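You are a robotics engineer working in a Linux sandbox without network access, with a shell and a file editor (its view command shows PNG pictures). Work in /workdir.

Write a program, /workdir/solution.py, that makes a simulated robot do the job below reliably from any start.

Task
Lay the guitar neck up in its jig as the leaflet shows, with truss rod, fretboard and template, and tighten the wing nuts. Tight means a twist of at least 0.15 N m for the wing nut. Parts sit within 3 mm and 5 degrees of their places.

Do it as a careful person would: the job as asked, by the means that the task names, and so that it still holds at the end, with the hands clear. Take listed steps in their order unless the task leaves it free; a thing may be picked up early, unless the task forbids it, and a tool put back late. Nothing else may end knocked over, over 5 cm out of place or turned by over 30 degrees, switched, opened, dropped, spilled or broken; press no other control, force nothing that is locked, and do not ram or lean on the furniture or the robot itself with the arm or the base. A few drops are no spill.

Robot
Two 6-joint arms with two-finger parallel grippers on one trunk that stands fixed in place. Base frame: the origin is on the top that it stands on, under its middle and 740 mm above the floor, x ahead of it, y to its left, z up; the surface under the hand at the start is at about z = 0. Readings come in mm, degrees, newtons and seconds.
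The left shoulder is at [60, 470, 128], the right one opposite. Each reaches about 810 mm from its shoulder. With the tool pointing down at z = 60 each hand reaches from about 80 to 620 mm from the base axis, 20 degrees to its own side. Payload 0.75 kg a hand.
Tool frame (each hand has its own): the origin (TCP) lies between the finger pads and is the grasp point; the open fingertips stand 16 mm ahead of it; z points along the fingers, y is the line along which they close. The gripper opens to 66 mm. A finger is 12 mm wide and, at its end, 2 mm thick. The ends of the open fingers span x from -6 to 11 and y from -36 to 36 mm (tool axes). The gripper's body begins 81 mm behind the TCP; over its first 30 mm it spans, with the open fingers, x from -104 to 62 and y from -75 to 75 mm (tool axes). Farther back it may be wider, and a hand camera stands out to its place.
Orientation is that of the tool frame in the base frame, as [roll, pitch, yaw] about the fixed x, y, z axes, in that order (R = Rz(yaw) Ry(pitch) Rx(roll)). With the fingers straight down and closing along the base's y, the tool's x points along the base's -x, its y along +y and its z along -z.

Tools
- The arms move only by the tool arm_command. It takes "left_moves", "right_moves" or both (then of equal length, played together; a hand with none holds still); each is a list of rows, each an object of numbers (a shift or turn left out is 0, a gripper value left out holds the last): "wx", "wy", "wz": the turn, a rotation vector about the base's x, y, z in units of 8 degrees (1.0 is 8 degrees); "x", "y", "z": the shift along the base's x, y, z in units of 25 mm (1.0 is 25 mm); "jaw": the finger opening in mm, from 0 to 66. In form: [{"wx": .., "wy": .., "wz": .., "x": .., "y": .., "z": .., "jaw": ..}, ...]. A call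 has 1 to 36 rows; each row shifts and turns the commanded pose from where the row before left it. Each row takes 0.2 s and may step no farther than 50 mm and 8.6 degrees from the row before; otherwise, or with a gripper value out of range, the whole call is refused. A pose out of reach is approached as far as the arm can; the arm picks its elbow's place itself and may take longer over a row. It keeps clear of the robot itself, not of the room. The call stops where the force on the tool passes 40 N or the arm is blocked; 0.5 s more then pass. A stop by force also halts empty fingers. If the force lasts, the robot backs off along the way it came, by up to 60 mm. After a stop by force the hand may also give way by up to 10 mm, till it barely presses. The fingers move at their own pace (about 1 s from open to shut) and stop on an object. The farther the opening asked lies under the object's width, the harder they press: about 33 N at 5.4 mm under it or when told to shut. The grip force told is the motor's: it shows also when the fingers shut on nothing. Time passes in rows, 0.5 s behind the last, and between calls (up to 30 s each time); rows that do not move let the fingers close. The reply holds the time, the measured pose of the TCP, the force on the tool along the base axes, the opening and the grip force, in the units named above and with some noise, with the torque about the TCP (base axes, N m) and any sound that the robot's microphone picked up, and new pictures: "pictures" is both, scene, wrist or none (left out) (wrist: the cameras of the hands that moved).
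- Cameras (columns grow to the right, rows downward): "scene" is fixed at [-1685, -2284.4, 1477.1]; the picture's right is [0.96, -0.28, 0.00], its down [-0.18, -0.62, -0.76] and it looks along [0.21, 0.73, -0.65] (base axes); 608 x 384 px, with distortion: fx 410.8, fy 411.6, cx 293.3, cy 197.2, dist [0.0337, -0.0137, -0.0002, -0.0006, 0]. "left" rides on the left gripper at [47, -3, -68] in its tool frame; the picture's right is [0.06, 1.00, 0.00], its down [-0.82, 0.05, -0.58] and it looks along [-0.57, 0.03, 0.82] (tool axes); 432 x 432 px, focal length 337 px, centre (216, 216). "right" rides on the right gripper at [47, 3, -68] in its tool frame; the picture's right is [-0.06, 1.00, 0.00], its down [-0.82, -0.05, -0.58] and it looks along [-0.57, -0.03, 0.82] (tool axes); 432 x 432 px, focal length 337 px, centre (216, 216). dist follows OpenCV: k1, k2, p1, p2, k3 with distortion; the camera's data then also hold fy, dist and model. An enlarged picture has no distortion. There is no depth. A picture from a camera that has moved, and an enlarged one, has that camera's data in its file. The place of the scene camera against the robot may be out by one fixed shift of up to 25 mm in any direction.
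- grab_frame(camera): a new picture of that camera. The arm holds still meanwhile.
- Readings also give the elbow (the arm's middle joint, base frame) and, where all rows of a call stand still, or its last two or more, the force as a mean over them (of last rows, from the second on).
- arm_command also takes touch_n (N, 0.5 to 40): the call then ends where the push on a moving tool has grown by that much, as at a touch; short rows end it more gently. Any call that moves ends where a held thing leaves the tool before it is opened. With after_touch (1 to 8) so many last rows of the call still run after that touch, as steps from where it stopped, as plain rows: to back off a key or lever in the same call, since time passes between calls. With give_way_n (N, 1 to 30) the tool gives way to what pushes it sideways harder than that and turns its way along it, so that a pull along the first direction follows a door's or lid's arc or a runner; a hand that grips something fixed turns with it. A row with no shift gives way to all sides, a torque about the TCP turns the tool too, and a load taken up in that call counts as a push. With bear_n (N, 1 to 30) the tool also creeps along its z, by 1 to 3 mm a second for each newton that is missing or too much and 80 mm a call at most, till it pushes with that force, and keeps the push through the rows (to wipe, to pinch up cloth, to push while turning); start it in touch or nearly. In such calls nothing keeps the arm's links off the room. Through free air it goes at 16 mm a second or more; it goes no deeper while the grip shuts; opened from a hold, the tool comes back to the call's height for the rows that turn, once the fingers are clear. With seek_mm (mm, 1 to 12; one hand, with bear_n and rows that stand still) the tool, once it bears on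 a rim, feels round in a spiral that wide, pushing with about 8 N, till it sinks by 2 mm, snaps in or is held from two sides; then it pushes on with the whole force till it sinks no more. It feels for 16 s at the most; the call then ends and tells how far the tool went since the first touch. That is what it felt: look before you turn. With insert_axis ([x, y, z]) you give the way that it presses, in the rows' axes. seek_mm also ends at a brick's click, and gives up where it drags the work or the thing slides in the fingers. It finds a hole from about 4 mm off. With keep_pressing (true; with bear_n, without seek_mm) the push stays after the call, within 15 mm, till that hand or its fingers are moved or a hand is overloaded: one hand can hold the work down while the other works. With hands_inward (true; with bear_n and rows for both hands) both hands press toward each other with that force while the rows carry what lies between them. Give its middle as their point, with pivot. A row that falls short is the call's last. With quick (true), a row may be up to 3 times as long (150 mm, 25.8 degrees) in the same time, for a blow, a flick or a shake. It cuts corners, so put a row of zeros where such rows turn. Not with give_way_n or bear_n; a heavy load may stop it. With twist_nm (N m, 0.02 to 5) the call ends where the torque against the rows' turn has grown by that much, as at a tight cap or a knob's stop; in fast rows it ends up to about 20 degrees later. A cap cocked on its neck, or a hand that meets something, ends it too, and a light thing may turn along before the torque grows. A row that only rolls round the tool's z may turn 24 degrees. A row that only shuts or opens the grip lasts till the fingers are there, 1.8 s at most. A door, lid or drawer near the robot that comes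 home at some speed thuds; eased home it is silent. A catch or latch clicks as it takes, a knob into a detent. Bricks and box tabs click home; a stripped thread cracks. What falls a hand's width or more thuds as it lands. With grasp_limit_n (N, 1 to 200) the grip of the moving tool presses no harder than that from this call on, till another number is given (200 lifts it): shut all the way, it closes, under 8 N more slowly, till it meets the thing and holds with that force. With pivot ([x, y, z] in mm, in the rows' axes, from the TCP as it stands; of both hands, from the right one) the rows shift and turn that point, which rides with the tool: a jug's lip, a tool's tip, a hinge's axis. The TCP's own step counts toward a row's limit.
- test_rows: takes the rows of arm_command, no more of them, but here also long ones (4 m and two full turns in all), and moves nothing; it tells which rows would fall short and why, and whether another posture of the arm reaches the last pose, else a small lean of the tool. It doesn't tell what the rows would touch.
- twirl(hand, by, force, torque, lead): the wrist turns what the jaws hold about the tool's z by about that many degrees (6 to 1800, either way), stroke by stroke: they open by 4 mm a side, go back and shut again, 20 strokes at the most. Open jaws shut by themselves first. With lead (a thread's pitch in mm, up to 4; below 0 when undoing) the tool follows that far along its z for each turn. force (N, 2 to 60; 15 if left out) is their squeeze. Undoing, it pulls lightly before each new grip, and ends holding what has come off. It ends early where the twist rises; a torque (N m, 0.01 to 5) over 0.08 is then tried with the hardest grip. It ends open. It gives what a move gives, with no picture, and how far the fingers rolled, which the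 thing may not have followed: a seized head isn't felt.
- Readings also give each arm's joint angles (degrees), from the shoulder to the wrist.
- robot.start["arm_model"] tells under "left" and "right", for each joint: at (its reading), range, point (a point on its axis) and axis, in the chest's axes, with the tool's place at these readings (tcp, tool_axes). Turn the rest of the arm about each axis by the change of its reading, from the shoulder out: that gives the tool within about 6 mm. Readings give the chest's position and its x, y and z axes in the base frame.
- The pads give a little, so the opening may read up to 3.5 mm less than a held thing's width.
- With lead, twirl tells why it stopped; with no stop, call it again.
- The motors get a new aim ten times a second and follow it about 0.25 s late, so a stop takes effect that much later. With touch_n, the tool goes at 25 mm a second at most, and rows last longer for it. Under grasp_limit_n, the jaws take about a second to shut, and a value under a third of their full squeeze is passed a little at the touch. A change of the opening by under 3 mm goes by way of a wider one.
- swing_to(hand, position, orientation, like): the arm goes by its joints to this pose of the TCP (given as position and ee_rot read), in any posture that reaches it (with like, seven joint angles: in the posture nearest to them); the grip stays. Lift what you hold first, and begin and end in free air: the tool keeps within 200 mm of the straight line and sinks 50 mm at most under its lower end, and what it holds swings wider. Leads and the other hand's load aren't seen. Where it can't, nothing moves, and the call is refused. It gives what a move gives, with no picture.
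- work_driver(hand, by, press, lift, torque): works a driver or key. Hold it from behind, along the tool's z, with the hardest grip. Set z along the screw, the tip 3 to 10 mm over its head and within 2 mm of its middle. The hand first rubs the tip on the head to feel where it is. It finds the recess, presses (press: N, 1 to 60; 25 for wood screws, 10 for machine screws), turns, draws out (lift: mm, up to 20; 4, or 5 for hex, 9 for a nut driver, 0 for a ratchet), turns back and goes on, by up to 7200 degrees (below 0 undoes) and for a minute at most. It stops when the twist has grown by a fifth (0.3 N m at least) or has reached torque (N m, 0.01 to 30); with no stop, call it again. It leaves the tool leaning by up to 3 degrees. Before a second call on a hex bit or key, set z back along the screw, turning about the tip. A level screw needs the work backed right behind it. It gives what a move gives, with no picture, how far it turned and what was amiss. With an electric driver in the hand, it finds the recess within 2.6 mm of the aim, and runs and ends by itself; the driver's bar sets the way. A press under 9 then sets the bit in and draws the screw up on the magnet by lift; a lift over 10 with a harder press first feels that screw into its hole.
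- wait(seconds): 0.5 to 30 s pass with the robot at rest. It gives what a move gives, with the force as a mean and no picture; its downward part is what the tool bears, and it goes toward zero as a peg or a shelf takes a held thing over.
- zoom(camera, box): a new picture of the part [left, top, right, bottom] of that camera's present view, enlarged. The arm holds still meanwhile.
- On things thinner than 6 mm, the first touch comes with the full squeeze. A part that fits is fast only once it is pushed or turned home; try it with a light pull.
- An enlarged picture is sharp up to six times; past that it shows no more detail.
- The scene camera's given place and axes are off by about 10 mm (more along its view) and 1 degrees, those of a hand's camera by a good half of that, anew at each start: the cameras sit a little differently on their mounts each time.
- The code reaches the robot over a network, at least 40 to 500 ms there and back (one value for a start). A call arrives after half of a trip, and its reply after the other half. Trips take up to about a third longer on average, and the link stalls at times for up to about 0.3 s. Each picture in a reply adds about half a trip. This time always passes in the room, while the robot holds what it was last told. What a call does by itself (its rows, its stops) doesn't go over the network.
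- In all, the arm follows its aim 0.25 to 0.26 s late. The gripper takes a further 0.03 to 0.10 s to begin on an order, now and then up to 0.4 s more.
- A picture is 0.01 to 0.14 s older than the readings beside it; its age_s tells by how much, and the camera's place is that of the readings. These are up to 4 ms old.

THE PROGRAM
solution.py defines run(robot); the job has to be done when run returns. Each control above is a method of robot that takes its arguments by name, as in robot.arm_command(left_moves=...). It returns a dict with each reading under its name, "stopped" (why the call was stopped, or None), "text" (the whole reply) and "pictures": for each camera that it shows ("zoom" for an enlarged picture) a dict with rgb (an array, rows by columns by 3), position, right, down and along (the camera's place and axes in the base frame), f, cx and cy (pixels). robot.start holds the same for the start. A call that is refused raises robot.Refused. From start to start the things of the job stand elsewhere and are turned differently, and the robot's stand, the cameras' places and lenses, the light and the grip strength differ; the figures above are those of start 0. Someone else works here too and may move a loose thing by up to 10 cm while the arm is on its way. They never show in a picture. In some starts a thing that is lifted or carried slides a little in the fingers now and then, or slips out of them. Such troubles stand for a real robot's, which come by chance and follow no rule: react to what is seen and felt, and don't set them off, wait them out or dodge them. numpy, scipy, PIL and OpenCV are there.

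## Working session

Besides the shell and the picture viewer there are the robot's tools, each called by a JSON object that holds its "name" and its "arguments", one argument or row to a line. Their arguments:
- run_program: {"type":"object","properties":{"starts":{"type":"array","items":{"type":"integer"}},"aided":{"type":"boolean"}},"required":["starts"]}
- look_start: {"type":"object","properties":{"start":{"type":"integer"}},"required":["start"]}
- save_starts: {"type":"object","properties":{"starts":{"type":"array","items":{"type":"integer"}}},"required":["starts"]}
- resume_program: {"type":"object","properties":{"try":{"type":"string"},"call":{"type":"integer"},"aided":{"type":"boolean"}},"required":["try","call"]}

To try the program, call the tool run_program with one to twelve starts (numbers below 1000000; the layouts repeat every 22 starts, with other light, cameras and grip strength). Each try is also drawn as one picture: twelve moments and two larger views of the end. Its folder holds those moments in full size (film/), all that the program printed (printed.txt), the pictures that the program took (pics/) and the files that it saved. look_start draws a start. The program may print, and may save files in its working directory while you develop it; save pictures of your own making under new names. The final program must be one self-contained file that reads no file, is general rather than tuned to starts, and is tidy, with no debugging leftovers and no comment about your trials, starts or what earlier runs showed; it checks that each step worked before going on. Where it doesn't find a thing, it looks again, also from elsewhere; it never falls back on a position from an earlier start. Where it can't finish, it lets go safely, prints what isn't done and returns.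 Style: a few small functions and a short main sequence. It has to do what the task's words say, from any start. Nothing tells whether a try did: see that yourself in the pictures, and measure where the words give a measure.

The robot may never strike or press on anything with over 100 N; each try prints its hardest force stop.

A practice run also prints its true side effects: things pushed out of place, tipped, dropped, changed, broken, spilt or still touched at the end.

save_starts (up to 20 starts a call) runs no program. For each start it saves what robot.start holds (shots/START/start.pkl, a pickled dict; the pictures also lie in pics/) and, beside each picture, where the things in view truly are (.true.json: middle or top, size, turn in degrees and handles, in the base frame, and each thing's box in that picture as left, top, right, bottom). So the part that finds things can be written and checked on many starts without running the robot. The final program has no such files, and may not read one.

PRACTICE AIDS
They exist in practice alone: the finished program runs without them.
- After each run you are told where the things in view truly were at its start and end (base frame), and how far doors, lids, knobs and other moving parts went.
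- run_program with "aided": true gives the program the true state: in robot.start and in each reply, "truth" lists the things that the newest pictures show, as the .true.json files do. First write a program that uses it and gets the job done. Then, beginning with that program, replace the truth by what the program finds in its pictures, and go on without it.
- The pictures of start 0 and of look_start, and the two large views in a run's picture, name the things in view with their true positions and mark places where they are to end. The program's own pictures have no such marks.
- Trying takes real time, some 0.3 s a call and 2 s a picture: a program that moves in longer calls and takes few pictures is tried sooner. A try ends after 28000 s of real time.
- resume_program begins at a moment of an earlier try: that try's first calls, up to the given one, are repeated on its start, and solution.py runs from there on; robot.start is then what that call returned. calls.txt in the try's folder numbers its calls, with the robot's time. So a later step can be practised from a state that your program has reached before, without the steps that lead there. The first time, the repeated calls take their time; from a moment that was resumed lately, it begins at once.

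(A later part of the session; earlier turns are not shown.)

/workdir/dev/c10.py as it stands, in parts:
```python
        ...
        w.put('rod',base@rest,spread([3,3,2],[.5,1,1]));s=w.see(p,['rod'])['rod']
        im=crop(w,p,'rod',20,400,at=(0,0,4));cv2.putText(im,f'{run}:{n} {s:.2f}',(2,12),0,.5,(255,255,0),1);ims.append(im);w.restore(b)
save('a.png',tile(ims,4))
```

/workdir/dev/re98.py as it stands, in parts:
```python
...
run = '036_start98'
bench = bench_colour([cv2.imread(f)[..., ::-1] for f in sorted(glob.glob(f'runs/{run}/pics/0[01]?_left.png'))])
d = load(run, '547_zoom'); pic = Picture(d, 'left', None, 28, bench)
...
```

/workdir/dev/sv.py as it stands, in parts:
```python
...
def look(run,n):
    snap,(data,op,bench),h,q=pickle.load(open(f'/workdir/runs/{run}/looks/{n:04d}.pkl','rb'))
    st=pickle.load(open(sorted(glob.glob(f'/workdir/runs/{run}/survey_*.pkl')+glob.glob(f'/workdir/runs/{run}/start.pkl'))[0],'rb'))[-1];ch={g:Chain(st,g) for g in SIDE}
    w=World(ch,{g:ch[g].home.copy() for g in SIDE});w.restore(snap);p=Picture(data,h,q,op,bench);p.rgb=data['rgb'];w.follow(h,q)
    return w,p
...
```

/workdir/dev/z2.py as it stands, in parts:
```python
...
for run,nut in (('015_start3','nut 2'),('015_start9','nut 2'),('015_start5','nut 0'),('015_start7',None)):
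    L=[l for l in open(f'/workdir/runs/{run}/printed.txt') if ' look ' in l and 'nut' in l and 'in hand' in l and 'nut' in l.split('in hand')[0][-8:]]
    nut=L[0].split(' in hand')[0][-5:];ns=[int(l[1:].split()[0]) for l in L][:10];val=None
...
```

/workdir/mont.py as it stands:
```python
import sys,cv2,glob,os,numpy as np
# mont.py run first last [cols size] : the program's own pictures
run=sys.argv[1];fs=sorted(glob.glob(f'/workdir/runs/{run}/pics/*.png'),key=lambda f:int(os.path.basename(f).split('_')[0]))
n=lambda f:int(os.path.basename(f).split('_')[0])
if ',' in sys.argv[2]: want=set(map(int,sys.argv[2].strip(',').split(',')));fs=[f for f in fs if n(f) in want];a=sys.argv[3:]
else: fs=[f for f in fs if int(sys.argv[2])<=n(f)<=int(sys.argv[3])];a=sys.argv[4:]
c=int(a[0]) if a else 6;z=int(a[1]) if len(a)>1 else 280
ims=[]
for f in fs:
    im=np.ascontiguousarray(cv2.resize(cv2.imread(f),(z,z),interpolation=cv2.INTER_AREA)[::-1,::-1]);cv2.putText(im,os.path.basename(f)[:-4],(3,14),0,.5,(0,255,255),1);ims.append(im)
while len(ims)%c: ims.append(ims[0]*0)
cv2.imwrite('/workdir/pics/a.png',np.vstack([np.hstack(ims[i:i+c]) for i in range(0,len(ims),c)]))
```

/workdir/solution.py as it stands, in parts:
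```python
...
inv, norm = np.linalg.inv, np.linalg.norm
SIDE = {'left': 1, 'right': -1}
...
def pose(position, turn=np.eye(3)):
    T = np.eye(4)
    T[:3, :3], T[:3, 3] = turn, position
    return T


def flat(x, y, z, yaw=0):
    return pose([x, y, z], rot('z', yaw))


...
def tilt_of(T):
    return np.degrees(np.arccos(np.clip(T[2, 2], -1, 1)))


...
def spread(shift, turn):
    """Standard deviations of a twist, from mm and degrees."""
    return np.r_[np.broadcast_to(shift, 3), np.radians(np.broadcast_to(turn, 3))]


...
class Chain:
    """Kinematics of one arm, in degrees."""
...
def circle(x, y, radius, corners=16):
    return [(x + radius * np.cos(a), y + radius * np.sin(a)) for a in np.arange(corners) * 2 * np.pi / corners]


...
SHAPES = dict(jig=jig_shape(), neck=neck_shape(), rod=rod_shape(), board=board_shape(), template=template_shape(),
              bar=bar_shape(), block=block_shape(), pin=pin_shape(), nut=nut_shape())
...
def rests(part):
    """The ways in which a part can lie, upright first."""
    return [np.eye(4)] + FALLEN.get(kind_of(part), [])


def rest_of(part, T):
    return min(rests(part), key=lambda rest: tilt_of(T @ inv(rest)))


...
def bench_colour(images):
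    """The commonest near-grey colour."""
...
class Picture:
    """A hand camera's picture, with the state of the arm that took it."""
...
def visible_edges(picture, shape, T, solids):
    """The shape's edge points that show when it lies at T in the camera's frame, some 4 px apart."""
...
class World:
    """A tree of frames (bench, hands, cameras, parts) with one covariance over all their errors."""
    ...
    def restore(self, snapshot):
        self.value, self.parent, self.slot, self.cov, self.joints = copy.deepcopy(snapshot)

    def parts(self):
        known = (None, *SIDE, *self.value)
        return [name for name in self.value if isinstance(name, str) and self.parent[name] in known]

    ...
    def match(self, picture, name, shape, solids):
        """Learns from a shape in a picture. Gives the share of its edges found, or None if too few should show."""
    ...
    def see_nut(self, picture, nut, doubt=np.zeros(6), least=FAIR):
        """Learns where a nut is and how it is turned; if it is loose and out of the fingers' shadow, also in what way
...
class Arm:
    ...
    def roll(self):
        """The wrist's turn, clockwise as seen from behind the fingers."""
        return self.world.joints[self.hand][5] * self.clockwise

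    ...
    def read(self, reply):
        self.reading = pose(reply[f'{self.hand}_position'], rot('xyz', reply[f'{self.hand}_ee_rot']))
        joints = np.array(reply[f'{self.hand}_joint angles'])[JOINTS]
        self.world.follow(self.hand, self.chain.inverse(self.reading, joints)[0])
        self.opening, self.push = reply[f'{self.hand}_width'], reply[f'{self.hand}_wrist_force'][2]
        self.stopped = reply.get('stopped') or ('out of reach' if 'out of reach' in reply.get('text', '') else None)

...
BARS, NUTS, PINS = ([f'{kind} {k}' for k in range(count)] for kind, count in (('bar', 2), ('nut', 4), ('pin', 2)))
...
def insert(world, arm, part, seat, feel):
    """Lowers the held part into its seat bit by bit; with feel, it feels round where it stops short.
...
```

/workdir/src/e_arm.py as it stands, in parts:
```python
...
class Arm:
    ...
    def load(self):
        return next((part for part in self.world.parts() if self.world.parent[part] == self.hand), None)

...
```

View /workdir/pics/a.png

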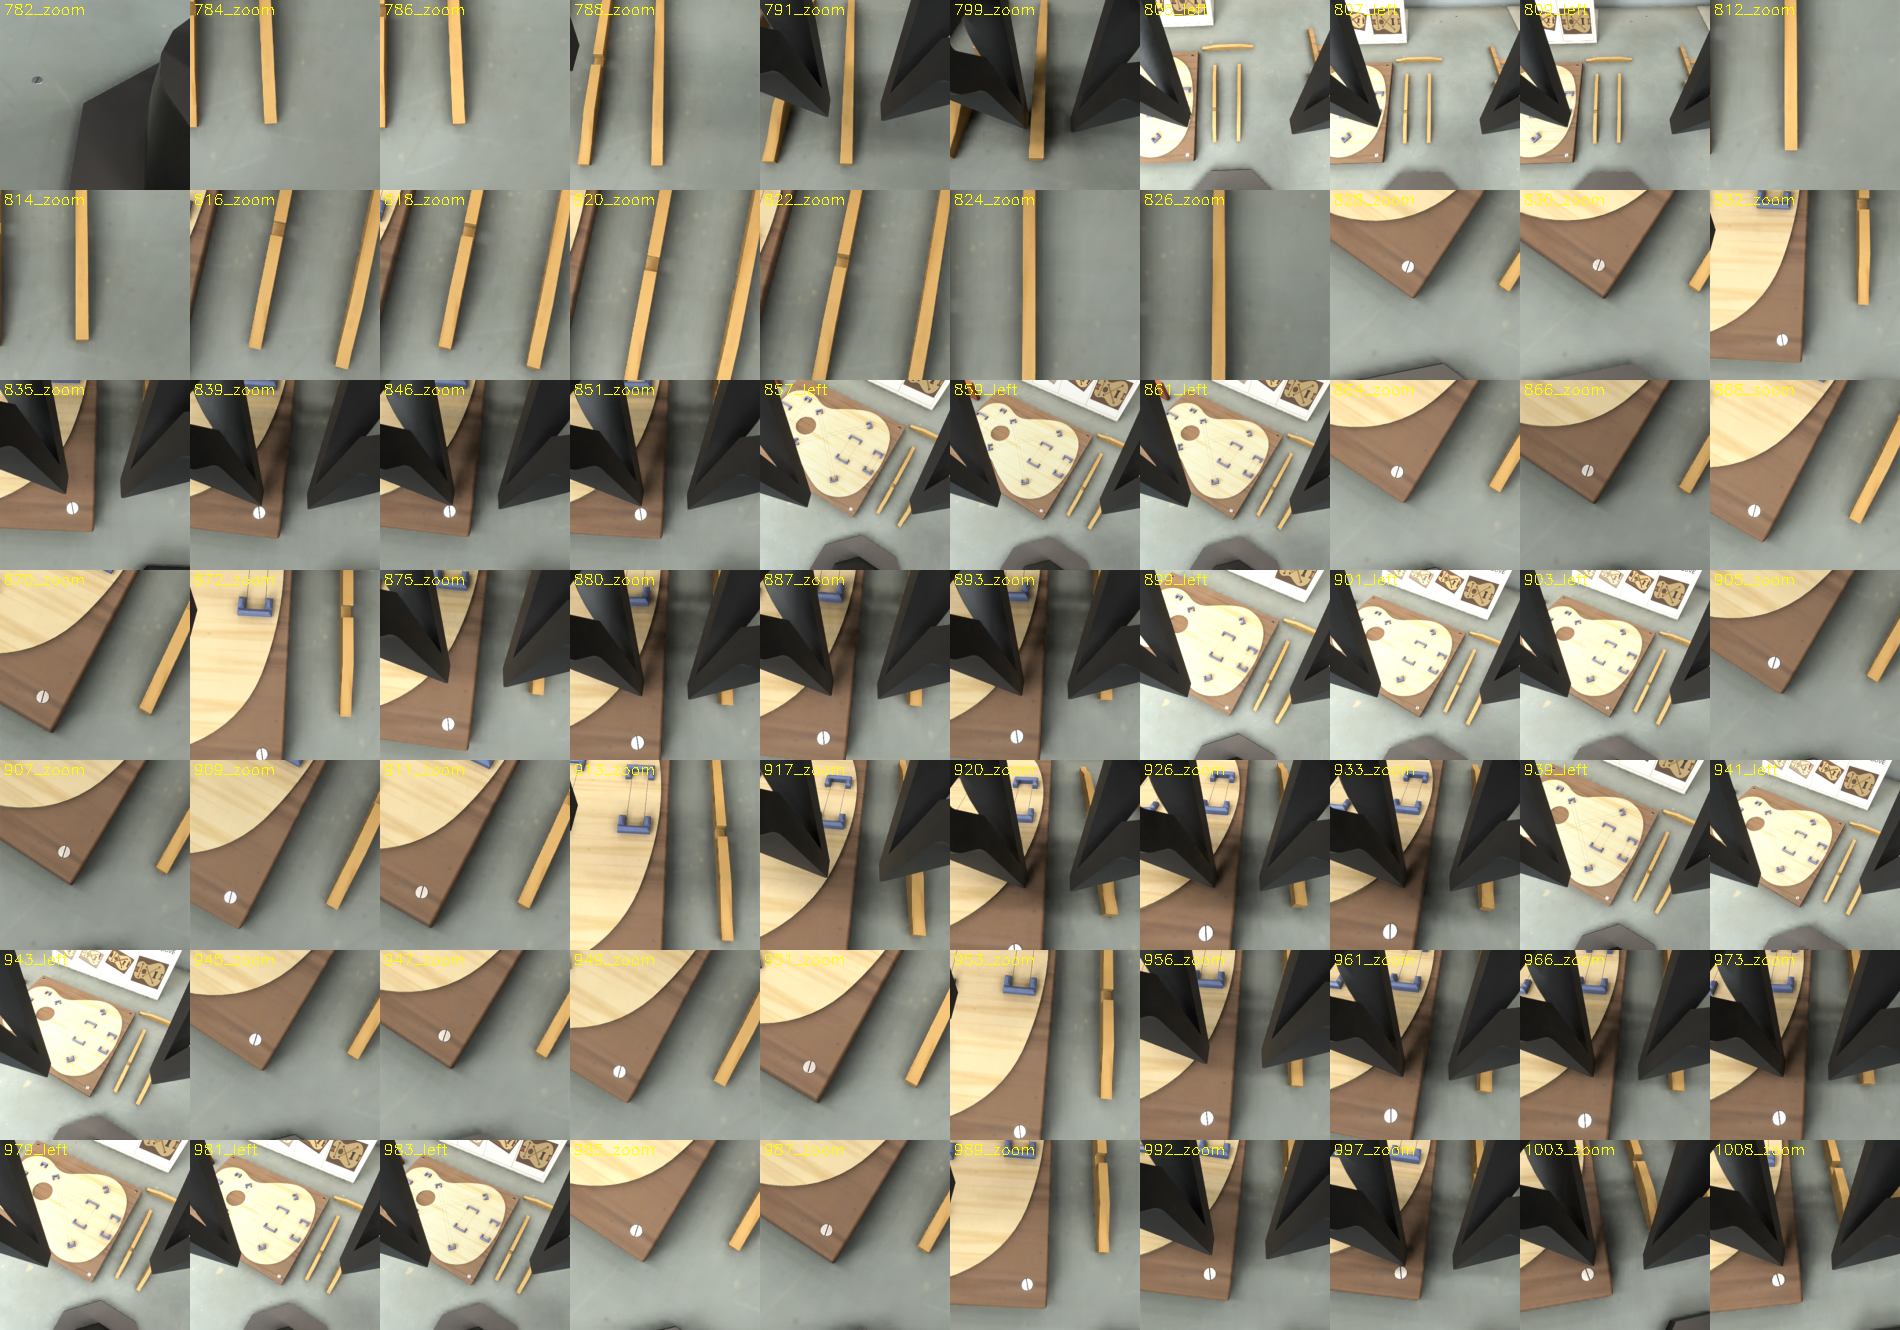

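```bash
cd /workdir && python3 mont.py 038_start108 764,769,774,776,778,780,782,784 4 432; cp pics/a.png pics/b.png; ls runs/038_start108/pics | sed 's/_.*//' | sort -n | uniq | head -40 | tr '\n' ' '; for n in 769 774 776 778 780 782 784; do python3 - <<E
import json,glob,numpy as np
f=glob.glob('runs/038_start108/pics/${n}_*.json')[0];d=json.load(open(f));p=np.array(d['position']);r=np.array(d['along'])+(216-d['cx'])/d['f']*np.array(d['right'])+(216-d['cy'])/d['f']*np.array(d['down']);print(f[-14:],p,(p+r*(10-p[2])/r[2]).round(0),d['f'])
E
done; ls runs/038_start113/pics | sed 's/_.*//' | sort -n | uniq | tail -100 | tr '\n' ' '; python3 mont.py 038_start113 $(ls runs/038_start113/pics | sed 's/_.*//' | sort -n | uniq | tail -96 | head -1) 2000 12 160
```

```text
000 002 004 007 009 012 016 018 020 023 026 030 032 034 038 040 045 047 050 052 055 059 061 064 066 069 073 076 079 091 093 095 098 099 102 103 117 119 120 122 /769_zoom.json [ 75.4 350.8 141.1] [ 75. 336.  10.] 425.4
/774_left.json [ 73.3 361.9 359.4] [102. 275.  10.] 336.8
/776_left.json [ 73.4 361.9 359.6] [102. 275.  10.] 336.8
/778_left.json [ 73.5 362.1 360.2] [102. 274.  10.] 336.8
/780_zoom.json [261.6 564.8 254.6] [ 88. 354.  10.] 1254.2
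/782_zoom.json [261.8 564.7 253.6] [ 88. 353.  10.] 1254.2
/784_zoom.json [213.7 448.9 360.5] [222. 439.  10.] 1232.9
283 294 296 313 316 319 328 331 332 347 350 353 364 366 367 386 389 392 397 404 406 407 453 458 462 469 475 477 478 519 540 563 578 599 604 613 615 617 619 621 623 626 628 630 632 634 636 638 640 642 644 647 649 651 653 655 659 661 664 666 669 671 674 676 679 681 683 685 687 689 691 693 696 698 700 702 704 707 709 711 713 715 718 720 723 725 729 731 734 736 739 741 743 745 747 749 751 753 755 757 
```

View /workdir/pics/b.png

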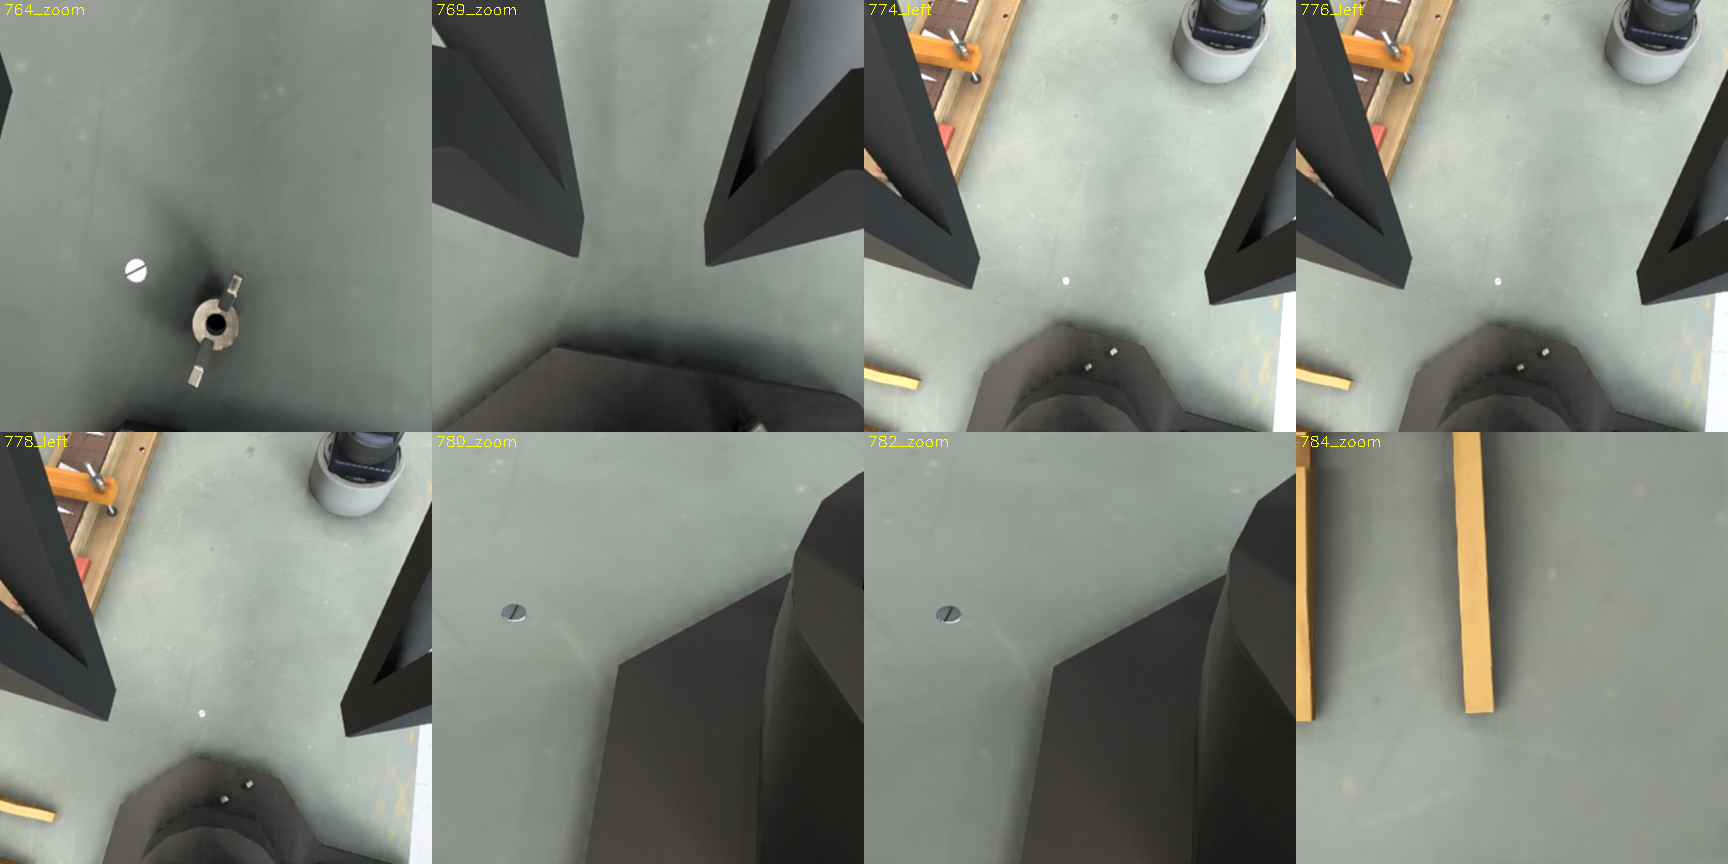

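View /workdir/pics/a.png

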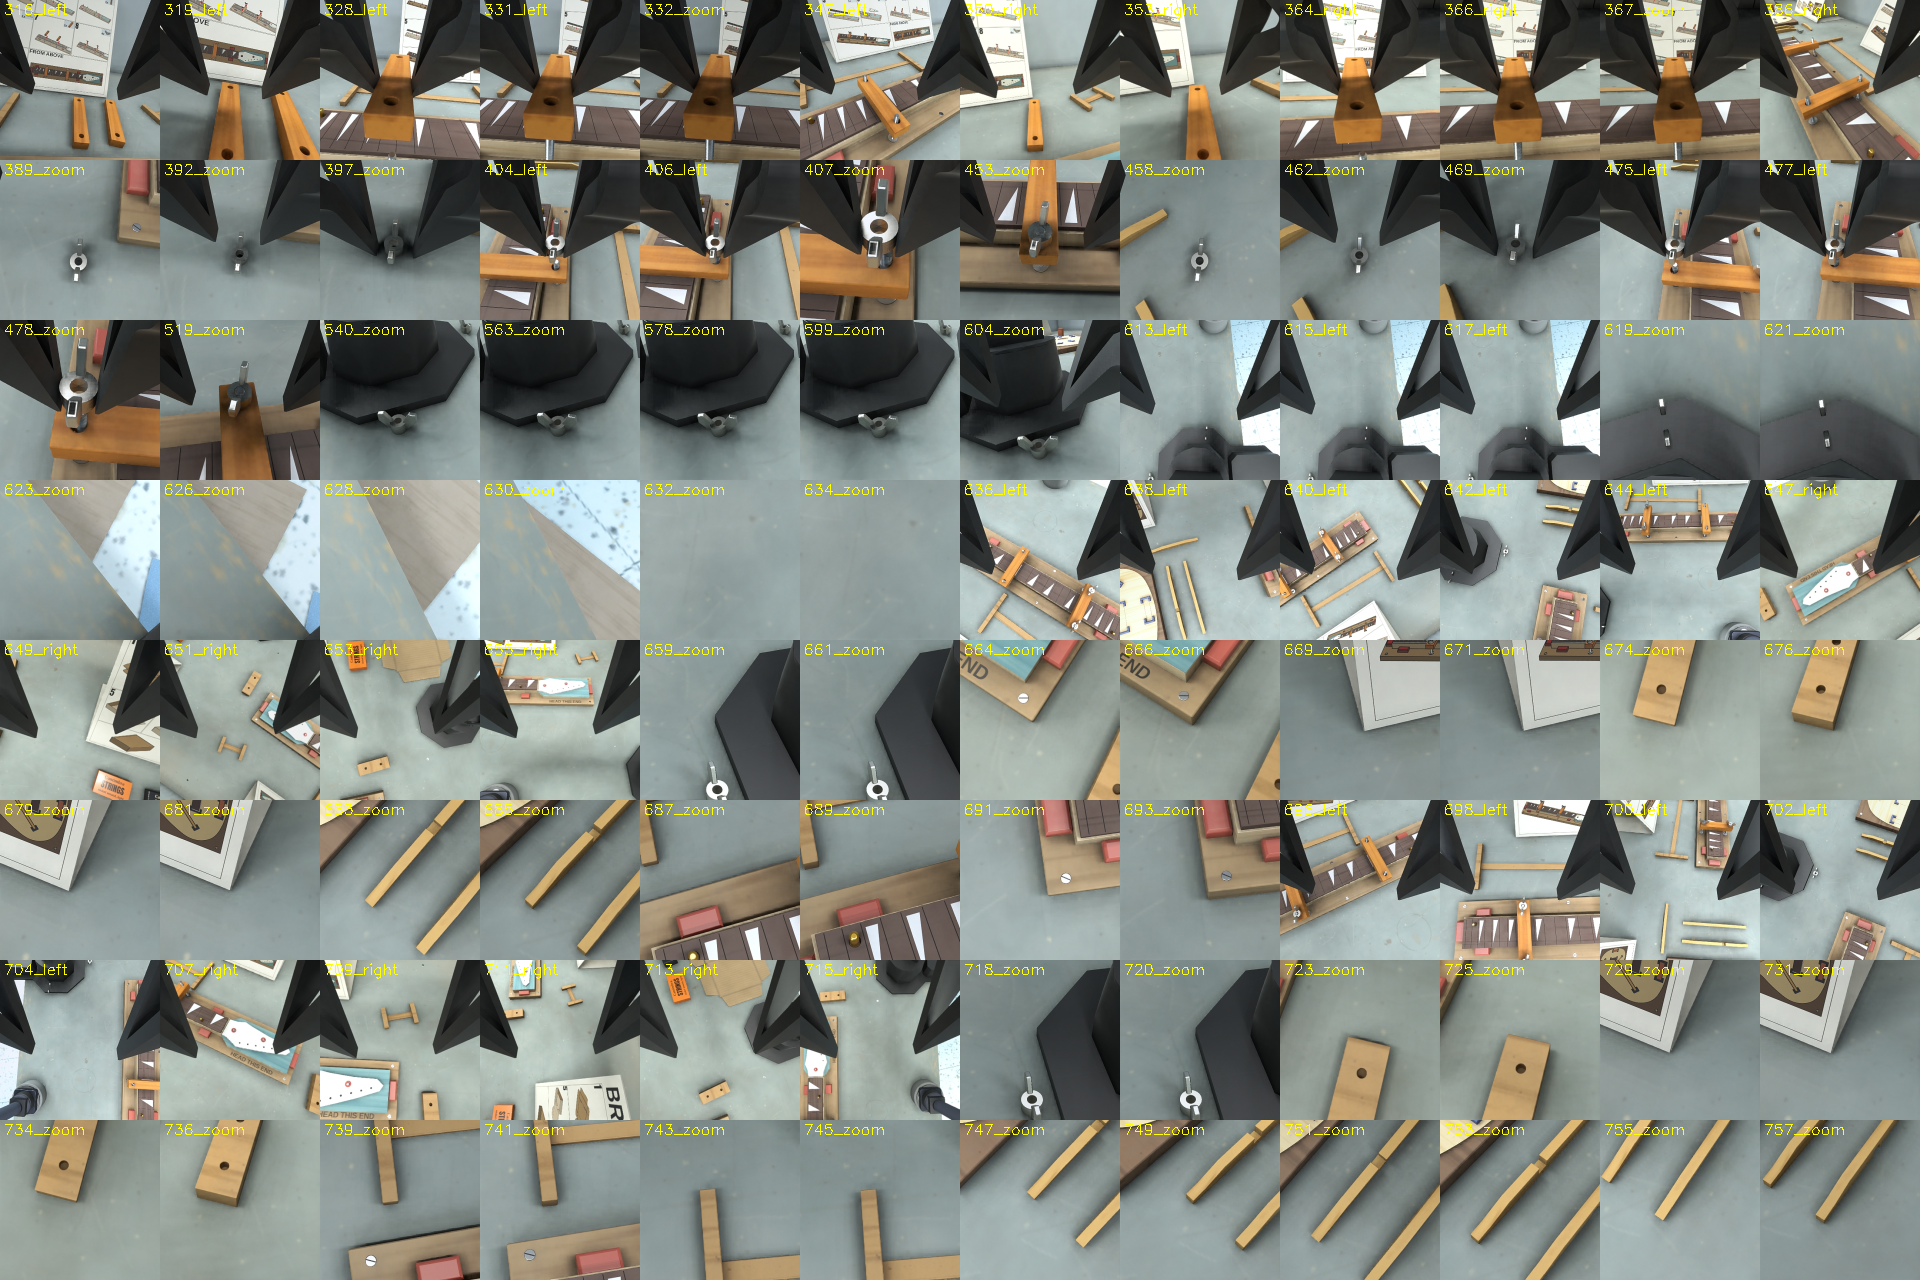

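```bash
cd /workdir && cat > dev/nutset.py <<'E'
"""Collects sweep inputs: true nuts from logged runs, non-nuts from plain runs."""
import sys, json, pickle, glob, re, os, random
sys.path.insert(0, '/workdir')
import solution as S
from solution import *
cv2.setNumThreads(1); random.seed(1)
cases = []
class Got(Exception): pass
def grab(picture, shape, T, prior, turns, solids): raise Got(T, prior, solids)
S.sweep = grab
def logged(run, want):
    lines = open(f'{run}/printed.txt').read().split('\n'); start = pickle.load(open(f'{run}/start.pkl', 'rb'))[0]
    chains = {h: Chain(start, h) for h in SIDE}
    for l in lines:
        m = re.match(r'\[(\d+) \d+s\]    nut (True|False) (\S+) \(([-\d.]+),([-\d.]+),([-\d.]+) yaw ([-\d.]+) tilt ([\d.]+)\)', l)
        if not m or m[2] == 'False' or not os.path.exists(f'{run}/looks/{int(m[1]):04d}.pkl') or not want(m): continue
        snap, (data, opening, bench), hand, joints = pickle.load(open(f'{run}/looks/{int(m[1]):04d}.pkl', 'rb'))
        w = World(chains, {h: chains[h].home for h in SIDE}); w.restore(snap)
        nuts = [n for n in w.parts() if n in NUTS and str(w.parent[n]) == m[3]]
        if not nuts: continue
        nut = min(nuts, key=lambda n: norm(w.value[n][:2, 3] - [float(m[4]), float(m[5])]))
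        pic = Picture(data, hand, joints, opening, bench)
        d = norm((w[nut] - w[hand])[:3, 3])
        kind = 'held' if m[3] in SIDE else 'stud' if m[3] == 'jig' else 'shaded' if d < 35 else 'near' if d < 90 else 'over' if d < 230 else 'visit'
        doubt = dict(held=spread([.3, .1, .3], 0), stud=spread([.1, .1, 2], 0), visit=np.zeros(6)).get(kind, spread([1.5, 1.5, .1], 0))
        try: w.see_nut(pic, nut, doubt)
        except Got as g:
            rest = np.eye(4) if w.parent[nut] else rest_of(nut, w[nut])
            cases.append(dict(tag=f'{run[5:]}:{m[1]}', kind=kind, true=True, tilt=float(m[8]) * (m[3] == 'None'), raw=(data, opening, bench), T=g.args[0], prior=g.args[1], solids=g.args[2], rest=rest))
def plain(run, numbers, kind):
    bench = bench_colour([cv2.imread(f)[..., ::-1] for f in sorted(glob.glob(f'runs/{run}/pics/0[01]?_left.png'))])
    for n in numbers:
        f = glob.glob(f'runs/{run}/pics/{n}_zoom.json')
        if not f: continue
        d = json.load(open(f[0])); d['rgb'] = cv2.imread(f[0][:-4] + 'png')[..., ::-1].copy()
        C = pose(d['position'], Rotation.from_matrix(np.transpose([d['right'], d['down'], d['along']])).as_matrix())
        ray = C[:3, :3] @ [(216 - d['cx']) / d['f'], (216 - d['cy']) / d['f'], 1]; p = C[:3, 3] + ray * (10 - C[2, 3]) / ray[2]
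        if C[2, 3] < 200: continue
        cases.append(dict(tag=f'{run}:{n}', kind=kind, true=False, tilt=0, raw=(d, 66, bench), T=inv(C) @ flat(*p[:2], 0), prior=np.diag(spread(6, 0) ** 2), solids=[], rest=np.eye(4)))
plain('038_start108', range(780, 990), 'visit'); plain('038_start113', range(623, 760), 'visit')
print(len(cases))
for run in sorted(glob.glob('runs/03[45]_start*')): logged(run, lambda m: random.random() < (.3 if m[3] == 'None' else .12))
print(len(cases))
for run in sorted(glob.glob('runs/0[123]*_start*')):
    if os.path.exists(f'{run}/start.pkl') and os.path.exists(f'{run}/printed.txt'):
        try: logged(run, lambda m: m[3] == 'None' and float(m[8]) > 60)
        except Exception as e: print(run, repr(e)[:80])
pickle.dump(cases, open('dev/nutset.pkl', 'wb'))
from collections import Counter
print(Counter((c['kind'], c['true'], c['tilt'] > 60) for c in cases)); print([c['tag'] for c in cases if c['tilt'] > 60])
E
OMP_NUM_THREADS=1 timeout 570 python3 dev/nutset.py
```

```text
74
293
Counter({('visit', False, False): 74, ('stud', True, False): 50, ('held', True, False): 44, ('over', True, False): 42, ('near', True, False): 32, ('shaded', True, False): 28, ('visit', True, False): 23, ('over', True, True): 3, ('near', True, True): 1, ('shaded', True, True): 1})
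['025_start13:639', '032_start67:575', '032_start67:577', '032_start67:580', '032_start67:584']
```

```bash
cd /workdir && grep -lE "nut.*tilt (9[0-9]|1[12][0-9])" runs/*/printed.txt | tr '\n' ' '; cat > dev/nuteval.py <<'E'
import sys, pickle
sys.path.insert(0, '/workdir')
from solution import *
from multiprocessing import Pool
cv2.setNumThreads(1)
def weights(pixel, normal):
    n = len(pixel); alike = (abs(normal @ normal.T) > .92)
    close = norm(pixel[:, None] - pixel, axis=2) < 4
    out = dict(old=np.ones(n) / max(n, 50))
    w = 1 / (alike.sum(1) + 3); out['dir3'] = w / w.sum() * min(1, n / 50)
    w = 1 / (alike & close).sum(1); out['dup'] = w / max(w.sum(), 40)
    w = 1 / (alike.sum(1) + 3); out['dir3dup'] = w / w.sum() * min(1, (1 / (alike & close).sum(1)).sum() / 35)
    off = abs(np.einsum('ijk,ik->ij', pixel[:, None] - pixel, normal)) < 2.5
    w = 1 / np.sqrt((alike & off).sum(1)); out['line'] = w / w.sum() * min(1, n / 50)
    w = 1 / ((alike & off).sum(1) + 2); out['line2'] = w / w.sum() * min(1, n / 50)
    return out
def sweeps(picture, shape, T, prior, turns, solids):
    slopes = picture.slopes(T[None, :3, 3], T[:3, 3])[0]
    doubt = slopes @ prior @ slopes.T + np.eye(2)
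    span = int(min(3.5 * np.sqrt(doubt.diagonal().max()), 14 * picture.f / T[2, 3]))
    shifts = np.dstack(np.meshgrid(*[np.arange(-span, span + 1)] * 2))
    light = np.ascontiguousarray(picture.colours[..., 2])
    steps = abs(np.dstack([cv2.Sobel(light, -1, 1, 0), cv2.Sobel(light, -1, 0, 1)]) @ np.float32(circle(0, 0, 1)[:8]).T)
    steps = cv2.blur(np.clip((steps - 2 * np.roll(steps, 4, -1)) / .15 - .3, 0, 1), (3, 3))
    steps, best = np.pad(steps.transpose(2, 0, 1), ((0, 0), (span, span), (span, span))), {}
    base = np.float32(-(shifts @ inv(doubt) * shifts).sum(2) / 250); L = len(base)
    for k, turn in enumerate(turns):
        pixel, normal = visible_edges(picture, shape, T @ turn, solids)[:2]
        if not len(pixel): continue
        directions = np.int32(np.round(np.arctan2(normal[:, 1], normal[:, 0]) * 8 / np.pi)) % 8
        stack = np.array([steps[d, v:v + L, u:u + L].ravel() for (u, v), d in zip(np.int32(pixel), directions)])
        W = weights(pixel, normal); sc = np.float32(list(W.values())) @ stack + base.ravel()
        for name, s in zip(W, sc):
            if s.max() > best.get(name, (0,))[0]: best[name] = (float(s.max()), shifts.reshape(-1, 2)[s.argmax()] * T[2, 3] / picture.f, k)
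    return best
def one(c):
    pic = Picture(c['raw'][0], 'left', None, *c['raw'][1:]); res = []
    for way in rests('nut') if c['kind'] not in ('held', 'stud') else [np.eye(4)]:
        yaws = range(-24, 25, 3) if c['kind'] == 'held' else range(-180, 180, 4) if tilt_of(way) else range(-88, 90, 4)
        res.append(sweeps(pic, SHAPES['nut'], c['T'], c['prior'], [inv(c['rest']) @ flat(0, 0, 0, y) @ way for y in yaws], c['solids']))
    return dict(tag=c['tag'], kind=c['kind'], true=c['true'], tilt=c['tilt'], res=res)
if __name__ == '__main__':
    with Pool(2) as p: out = p.map(one, pickle.load(open('dev/nutset.pkl', 'rb')), 4)
    pickle.dump(out, open('dev/nutres.pkl', 'wb'))
E
cat > dev/nutshow.py <<'E'
import pickle, numpy as np
np.set_printoptions(precision=2, suppress=True, linewidth=200)
R = pickle.load(open('dev/nutres.pkl', 'rb'))
for name in R[0]['res'][0]:
    print('==', name)
    up = lambda r: r['res'][0].get(name, (0,))[0]; fal = lambda r: max(x.get(name, (0,))[0] for x in r['res'][1:])
    neg = [r for r in R if not r['true']]
    print(' neg upright top', np.sort([up(r) for r in neg])[-6:], 'fallen top', np.sort([fal(r) for r in neg])[-8:])
    for kind in ('visit', 'over', 'near', 'shaded', 'stud', 'held'):
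        P = [r for r in R if r['true'] and r['kind'] == kind and r['tilt'] < 60]
        mv = np.sort([np.linalg.norm(r['res'][0][name][1] - r['res'][0]['old'][1]) for r in P])[-3:]
        print(f' {kind:6} low', np.sort([up(r) for r in P])[:3], 'med %.2f' % np.median([up(r) for r in P]), 'moved', mv, *(['fallen-up', np.sort([fal(r) - up(r) for r in P])[-2:]] if kind not in ('stud', 'held') else []))
    print(' fallen', [(round(up(r), 2), round(fal(r), 2)) for r in R if r['tilt'] > 60])
E
time OMP_NUM_THREADS=1 timeout 570 python3 dev/nuteval.py && python3 dev/nutshow.py
```

```text
runs/019_start8/printed.txt runs/025_start13/printed.txt runs/032_start67/printed.txt == old
 neg upright top [0.46 0.47 0.47 0.48 0.5  0.51] fallen top [0.4  0.4  0.41 0.41 0.41 0.42 0.43 0.44]
 visit  low [0.56 0.57 0.6 ] med 0.66 moved [0. 0. 0.] fallen-up [-0.29 -0.26]
 over   low [0.58 0.59 0.61] med 0.67 moved [0. 0. 0.] fallen-up [-0.25 -0.23]
 near   low [0.47 0.49 0.51] med 0.63 moved [0. 0. 0.] fallen-up [-0.18 -0.18]
 shaded low [0.37 0.41 0.46] med 0.60 moved [0. 0. 0.] fallen-up [-0.05  0.01]
 stud   low [0.4  0.42 0.42] med 0.55 moved [0. 0. 0.]
 held   low [0.45 0.47 0.48] med 0.61 moved [0. 0. 0.]
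 fallen [(0.29, 0.37), (0.26, 0.54), (0.3, 0.54), (0.31, 0.66), (0.3, 0.59)]
== dir3
 neg upright top [0.28 0.28 0.28 0.28 0.29 0.3 ] fallen top [0.32 0.32 0.36 0.37 0.37 0.38 0.38 0.39]
 visit  low [0.59 0.61 0.61] med 0.69 moved [0.29 0.4  0.4 ] fallen-up [-0.34 -0.34]
 over   low [0.56 0.64 0.65] med 0.70 moved [0.32 0.46 0.46] fallen-up [-0.34 -0.22]
 near   low [0.5  0.52 0.53] med 0.66 moved [0.32 0.32 0.32] fallen-up [-0.22 -0.19]
 shaded low [0.38 0.39 0.44] med 0.60 moved [0.27 0.29 0.29] fallen-up [-0.03  0.03]
 stud   low [0.37 0.39 0.42] med 0.53 moved [0.33 0.33 0.53]
 held   low [0.43 0.44 0.49] med 0.59 moved [0.3  0.38 0.41]
 fallen [(0.29, 0.31), (0.32, 0.6), (0.33, 0.53), (0.36, 0.67), (0.33, 0.59)]
== dup
 neg upright top [0.42 0.43 0.43 0.46 0.46 0.48] fallen top [0.35 0.36 0.38 0.39 0.39 0.4  0.4  0.41]
 visit  low [0.61 0.62 0.62] med 0.69 moved [0.28 0.28 0.29] fallen-up [-0.35 -0.35]
 over   low [0.56 0.58 0.6 ] med 0.66 moved [0.32 0.46 0.46] fallen-up [-0.31 -0.3 ]
 near   low [0.41 0.44 0.48] med 0.60 moved [0.32 0.32 0.32] fallen-up [-0.17 -0.15]
 shaded low [0.37 0.43 0.48] med 0.61 moved [0.29 0.34 0.41] fallen-up [-0.04  0.08]
 stud   low [0.41 0.43 0.43] med 0.56 moved [0.23 0.24 0.33]
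 held   low [0.44 0.48 0.49] med 0.62 moved [0.29 0.3  0.38]
 fallen [(0.36, 0.35), (0.26, 0.55), (0.34, 0.55), (0.29, 0.64), (0.29, 0.55)]
== dir3dup
 neg upright top [0.28 0.28 0.28 0.28 0.29 0.3 ] fallen top [0.32 0.32 0.36 0.37 0.37 0.38 0.38 0.39]
 visit  low [0.59 0.61 0.61] med 0.69 moved [0.29 0.4  0.4 ] fallen-up [-0.34 -0.34]
 over   low [0.56 0.64 0.65] med 0.70 moved [0.32 0.46 0.46] fallen-up [-0.34 -0.22]
 near   low [0.5  0.52 0.53] med 0.66 moved [0.32 0.32 0.32] fallen-up [-0.22 -0.19]
 shaded low [0.38 0.39 0.44] med 0.60 moved [0.27 0.29 0.29] fallen-up [0.01 0.09]
 stud   low [0.37 0.39 0.42] med 0.53 moved [0.33 0.33 0.53]
 held   low [0.43 0.44 0.49] med 0.59 moved [0.3  0.38 0.41]
 fallen [(0.36, 0.35), (0.32, 0.6), (0.33, 0.53), (0.36, 0.67), (0.33, 0.59)]
== line
 neg upright top [0.34 0.35 0.35 0.38 0.38 0.39] fallen top [0.34 0.35 0.35 0.35 0.35 0.36 0.37 0.37]
 visit  low [0.59 0.61 0.62] med 0.69 moved [0.28 0.28 0.28] fallen-up [-0.32 -0.31]
 over   low [0.57 0.63 0.65] med 0.70 moved [0.32 0.46 0.46] fallen-up [-0.34 -0.26]
 near   low [0.48 0.5  0.53] med 0.65 moved [0.32 0.32 0.32] fallen-up [-0.2 -0.2]
 shaded low [0.4  0.41 0.48] med 0.61 moved [0.27 0.29 0.39] fallen-up [-0.08 -0.  ]
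 stud   low [0.41 0.41 0.44] med 0.54 moved [0.23 0.33 0.51]
 held   low [0.45 0.46 0.49] med 0.60 moved [0.3  0.38 0.41]
 fallen [(0.28, 0.32), (0.29, 0.51), (0.32, 0.52), (0.34, 0.64), (0.32, 0.52)]
== line2
 neg upright top [0.31 0.31 0.34 0.34 0.34 0.35] fallen top [0.32 0.32 0.34 0.35 0.35 0.35 0.35 0.37]
 visit  low [0.61 0.62 0.63] med 0.70 moved [0.28 0.28 0.28] fallen-up [-0.32 -0.32]
 over   low [0.57 0.65 0.66] med 0.71 moved [0.32 0.32 0.46] fallen-up [-0.35 -0.27]
 near   low [0.48 0.51 0.54] med 0.66 moved [0.32 0.32 0.32] fallen-up [-0.22 -0.21]
 shaded low [0.4  0.41 0.48] med 0.61 moved [0.29 0.29 0.39] fallen-up [-0.08  0.  ]
 stud   low [0.41 0.41 0.44] med 0.54 moved [0.33 0.51 0.96]
 held   low [0.44 0.46 0.49] med 0.59 moved [0.3  0.38 0.41]
 fallen [(0.28, 0.3), (0.29, 0.51), (0.32, 0.52), (0.36, 0.63), (0.33, 0.52)]
real	0m56.963s
user	1m48.915s
sys	0m2.202s
```

```bash
cd /workdir && python3 mont.py 038_start113 540,599,604,613,619, 5 380; for n in 540 563 599 604 613 619; do python3 - <<E
import json,glob,numpy as np
f=glob.glob('runs/038_start113/pics/${n}_*.json')[0];d=json.load(open(f));p=np.array(d['position']);r=np.array(d['along'])+(216-d['cx'])/d['f']*np.array(d['right'])+(216-d['cy'])/d['f']*np.array(d['down']);print(f[-14:],p,(p+r*(10-p[2])/r[2]).round(0),d['f'],d['along'],d['right'])
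E
done; grep -c . runs/038_start113/calls.txt; awk '{printf "%s:%s:%s ", $1,$2,substr($4,1,4)}' runs/038_start113/calls.txt | grep -oE "(4[6-9][0-9]|5[0-5][0-9]):[0-9.]+:[a-z_]+" | tr '\n' ' '; python3 - <<'E'
import json,glob
for s in (108,113):
    for f in sorted(glob.glob(f'runs/038_start{s}/pics/*_zoom.json'))[:6]:
        import numpy as np
        d=json.load(open(f));p=np.array(d['position']);r=np.array(d['along'])+(216-d['cx'])/d['f']*np.array(d['right'])+(216-d['cy'])/d['f']*np.array(d['down']);q=(p+r*(10-p[2])/r[2]);print(s,f[-14:],q.round(0),round(np.hypot(q[0]-60,q[1]-470)))
E
```

```text
/540_zoom.json [ 37.8 186.5 179.3] [ 55. 374.  10.] 686.3 [0.1606, 0.8963, -0.4132] [-0.9545, 0.2476, 0.1659]
/563_zoom.json [ 35.  188.5 178.9] [ 56. 376.  10.] 686.3 [0.1715, 0.8959, -0.4098] [-0.9522, 0.2574, 0.1642]
/599_zoom.json [ 35.2 189.7 179.4] [ 55. 378.  10.] 686.3 [0.1731, 0.8953, -0.4105] [-0.9526, 0.2581, 0.1611]
/604_zoom.json [ 29.5 266.6 102.7] [ 74. 421.  10.] 378.9 [0.2369, 0.8688, -0.4348] [-0.9291, 0.3335, 0.1601]
/613_left.json [ 49.9 373.4 353.5] [ 48. 271.  10.] 336.8 [-0.0054, -0.2865, -0.958] [0.9977, -0.0672, 0.0144]
/619_zoom.json [ 26.9 384.  356.8] [ 17. 350.  10.] 1254.2 [-0.091, -0.2878, -0.9534] [0.9408, -0.3386, 0.0124]
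701
460:711.0:arm_ 461:712.6:arm_ 462:715.6:arm_ 463:718.9:arm_ 464:720.5:arm_ 465:724.8:arm_ 466:726.4:arm_ 467:726.5:zoom 468:727.8:arm_ 469:729.8:arm_ 470:731.1:arm_ 471:732.8:arm_ 472:732.9:test 473:733.1:test 474:733.2:test 475:733.4:test 476:733.5:test 477:733.6:test 478:733.8:test 479:733.9:test 480:734.0:test 481:734.1:test 482:734.3:test 483:734.4:test 484:734.5:test 485:734.6:test 486:736.1:arm_ 487:740.9:swin 488:741.0:zoom 489:743.0:arm_ 490:743.1:test 491:743.2:test 492:743.4:test 493:743.5:test 494:743.6:test 495:743.9:test 496:744.0:test 497:744.1:test 498:744.2:test 499:744.4:test 500:744.5:test 501:744.6:test 502:744.8:test 503:744.9:test 504:745.0:test 505:745.1:test 506:745.3:test 507:745.4:test 508:745.5:test 509:747.1:arm_ 510:748.0:swin 511:748.1:zoom 512:749.7:arm_ 513:749.9:test 514:750.3:test 515:750.4:test 516:750.5:test 517:750.7:test 518:751.0:test 519:751.1:test 520:751.2:test 521:751.4:test 522:751.5:test 523:753.0:arm_ 524:753.8:swin 525:753.9:zoom 526:755.8:arm_ 527:756.0:test 528:756.1:test 529:756.2:test 530:756.4:test 531:756.5:test 532:756.6:test 533:756.8:test 534:756.9:test 535:757.0:test 536:757.2:test 537:757.3:test 538:757.4:test 539:757.5:test 540:757.7:test 541:757.8:test 542:757.9:test 543:758.1:test 544:759.5:arm_ 545:760.4:swin 546:760.5:zoom 547:762.5:arm_ 548:762.6:test 549:763.6:arm_ 550:765.2:arm_ 551:765.4:zoom 552:767.6:arm_ 553:769.2:arm_ 554:770.9:arm_ 555:772.7:arm_ 556:774.3:arm_ 557:776.4:arm_ 558:777.8:arm_ 559:780.7:swin 108 /030_zoom.json [290. 385.  10.] 245
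108 /032_zoom.json [171. 284.  10.] 217
108 /034_zoom.json [ 63. 358.  10.] 112
108 /038_zoom.json [636. -85.  10.] 800
108 /040_zoom.json [636. -85.  10.] 800
108 /073_zoom.json [ 39. 150.  10.] 321
113 /030_zoom.json [292. 450.  10.] 232
113 /032_zoom.json [470. 557.  10.] 419
113 /034_zoom.json [185. 497.  10.] 128
113 /037_zoom.json [614. 668.  10.] 589
113 /039_zoom.json [614. 668.  10.] 588
113 /042_zoom.json [ 58. 335.  10.] 135
```

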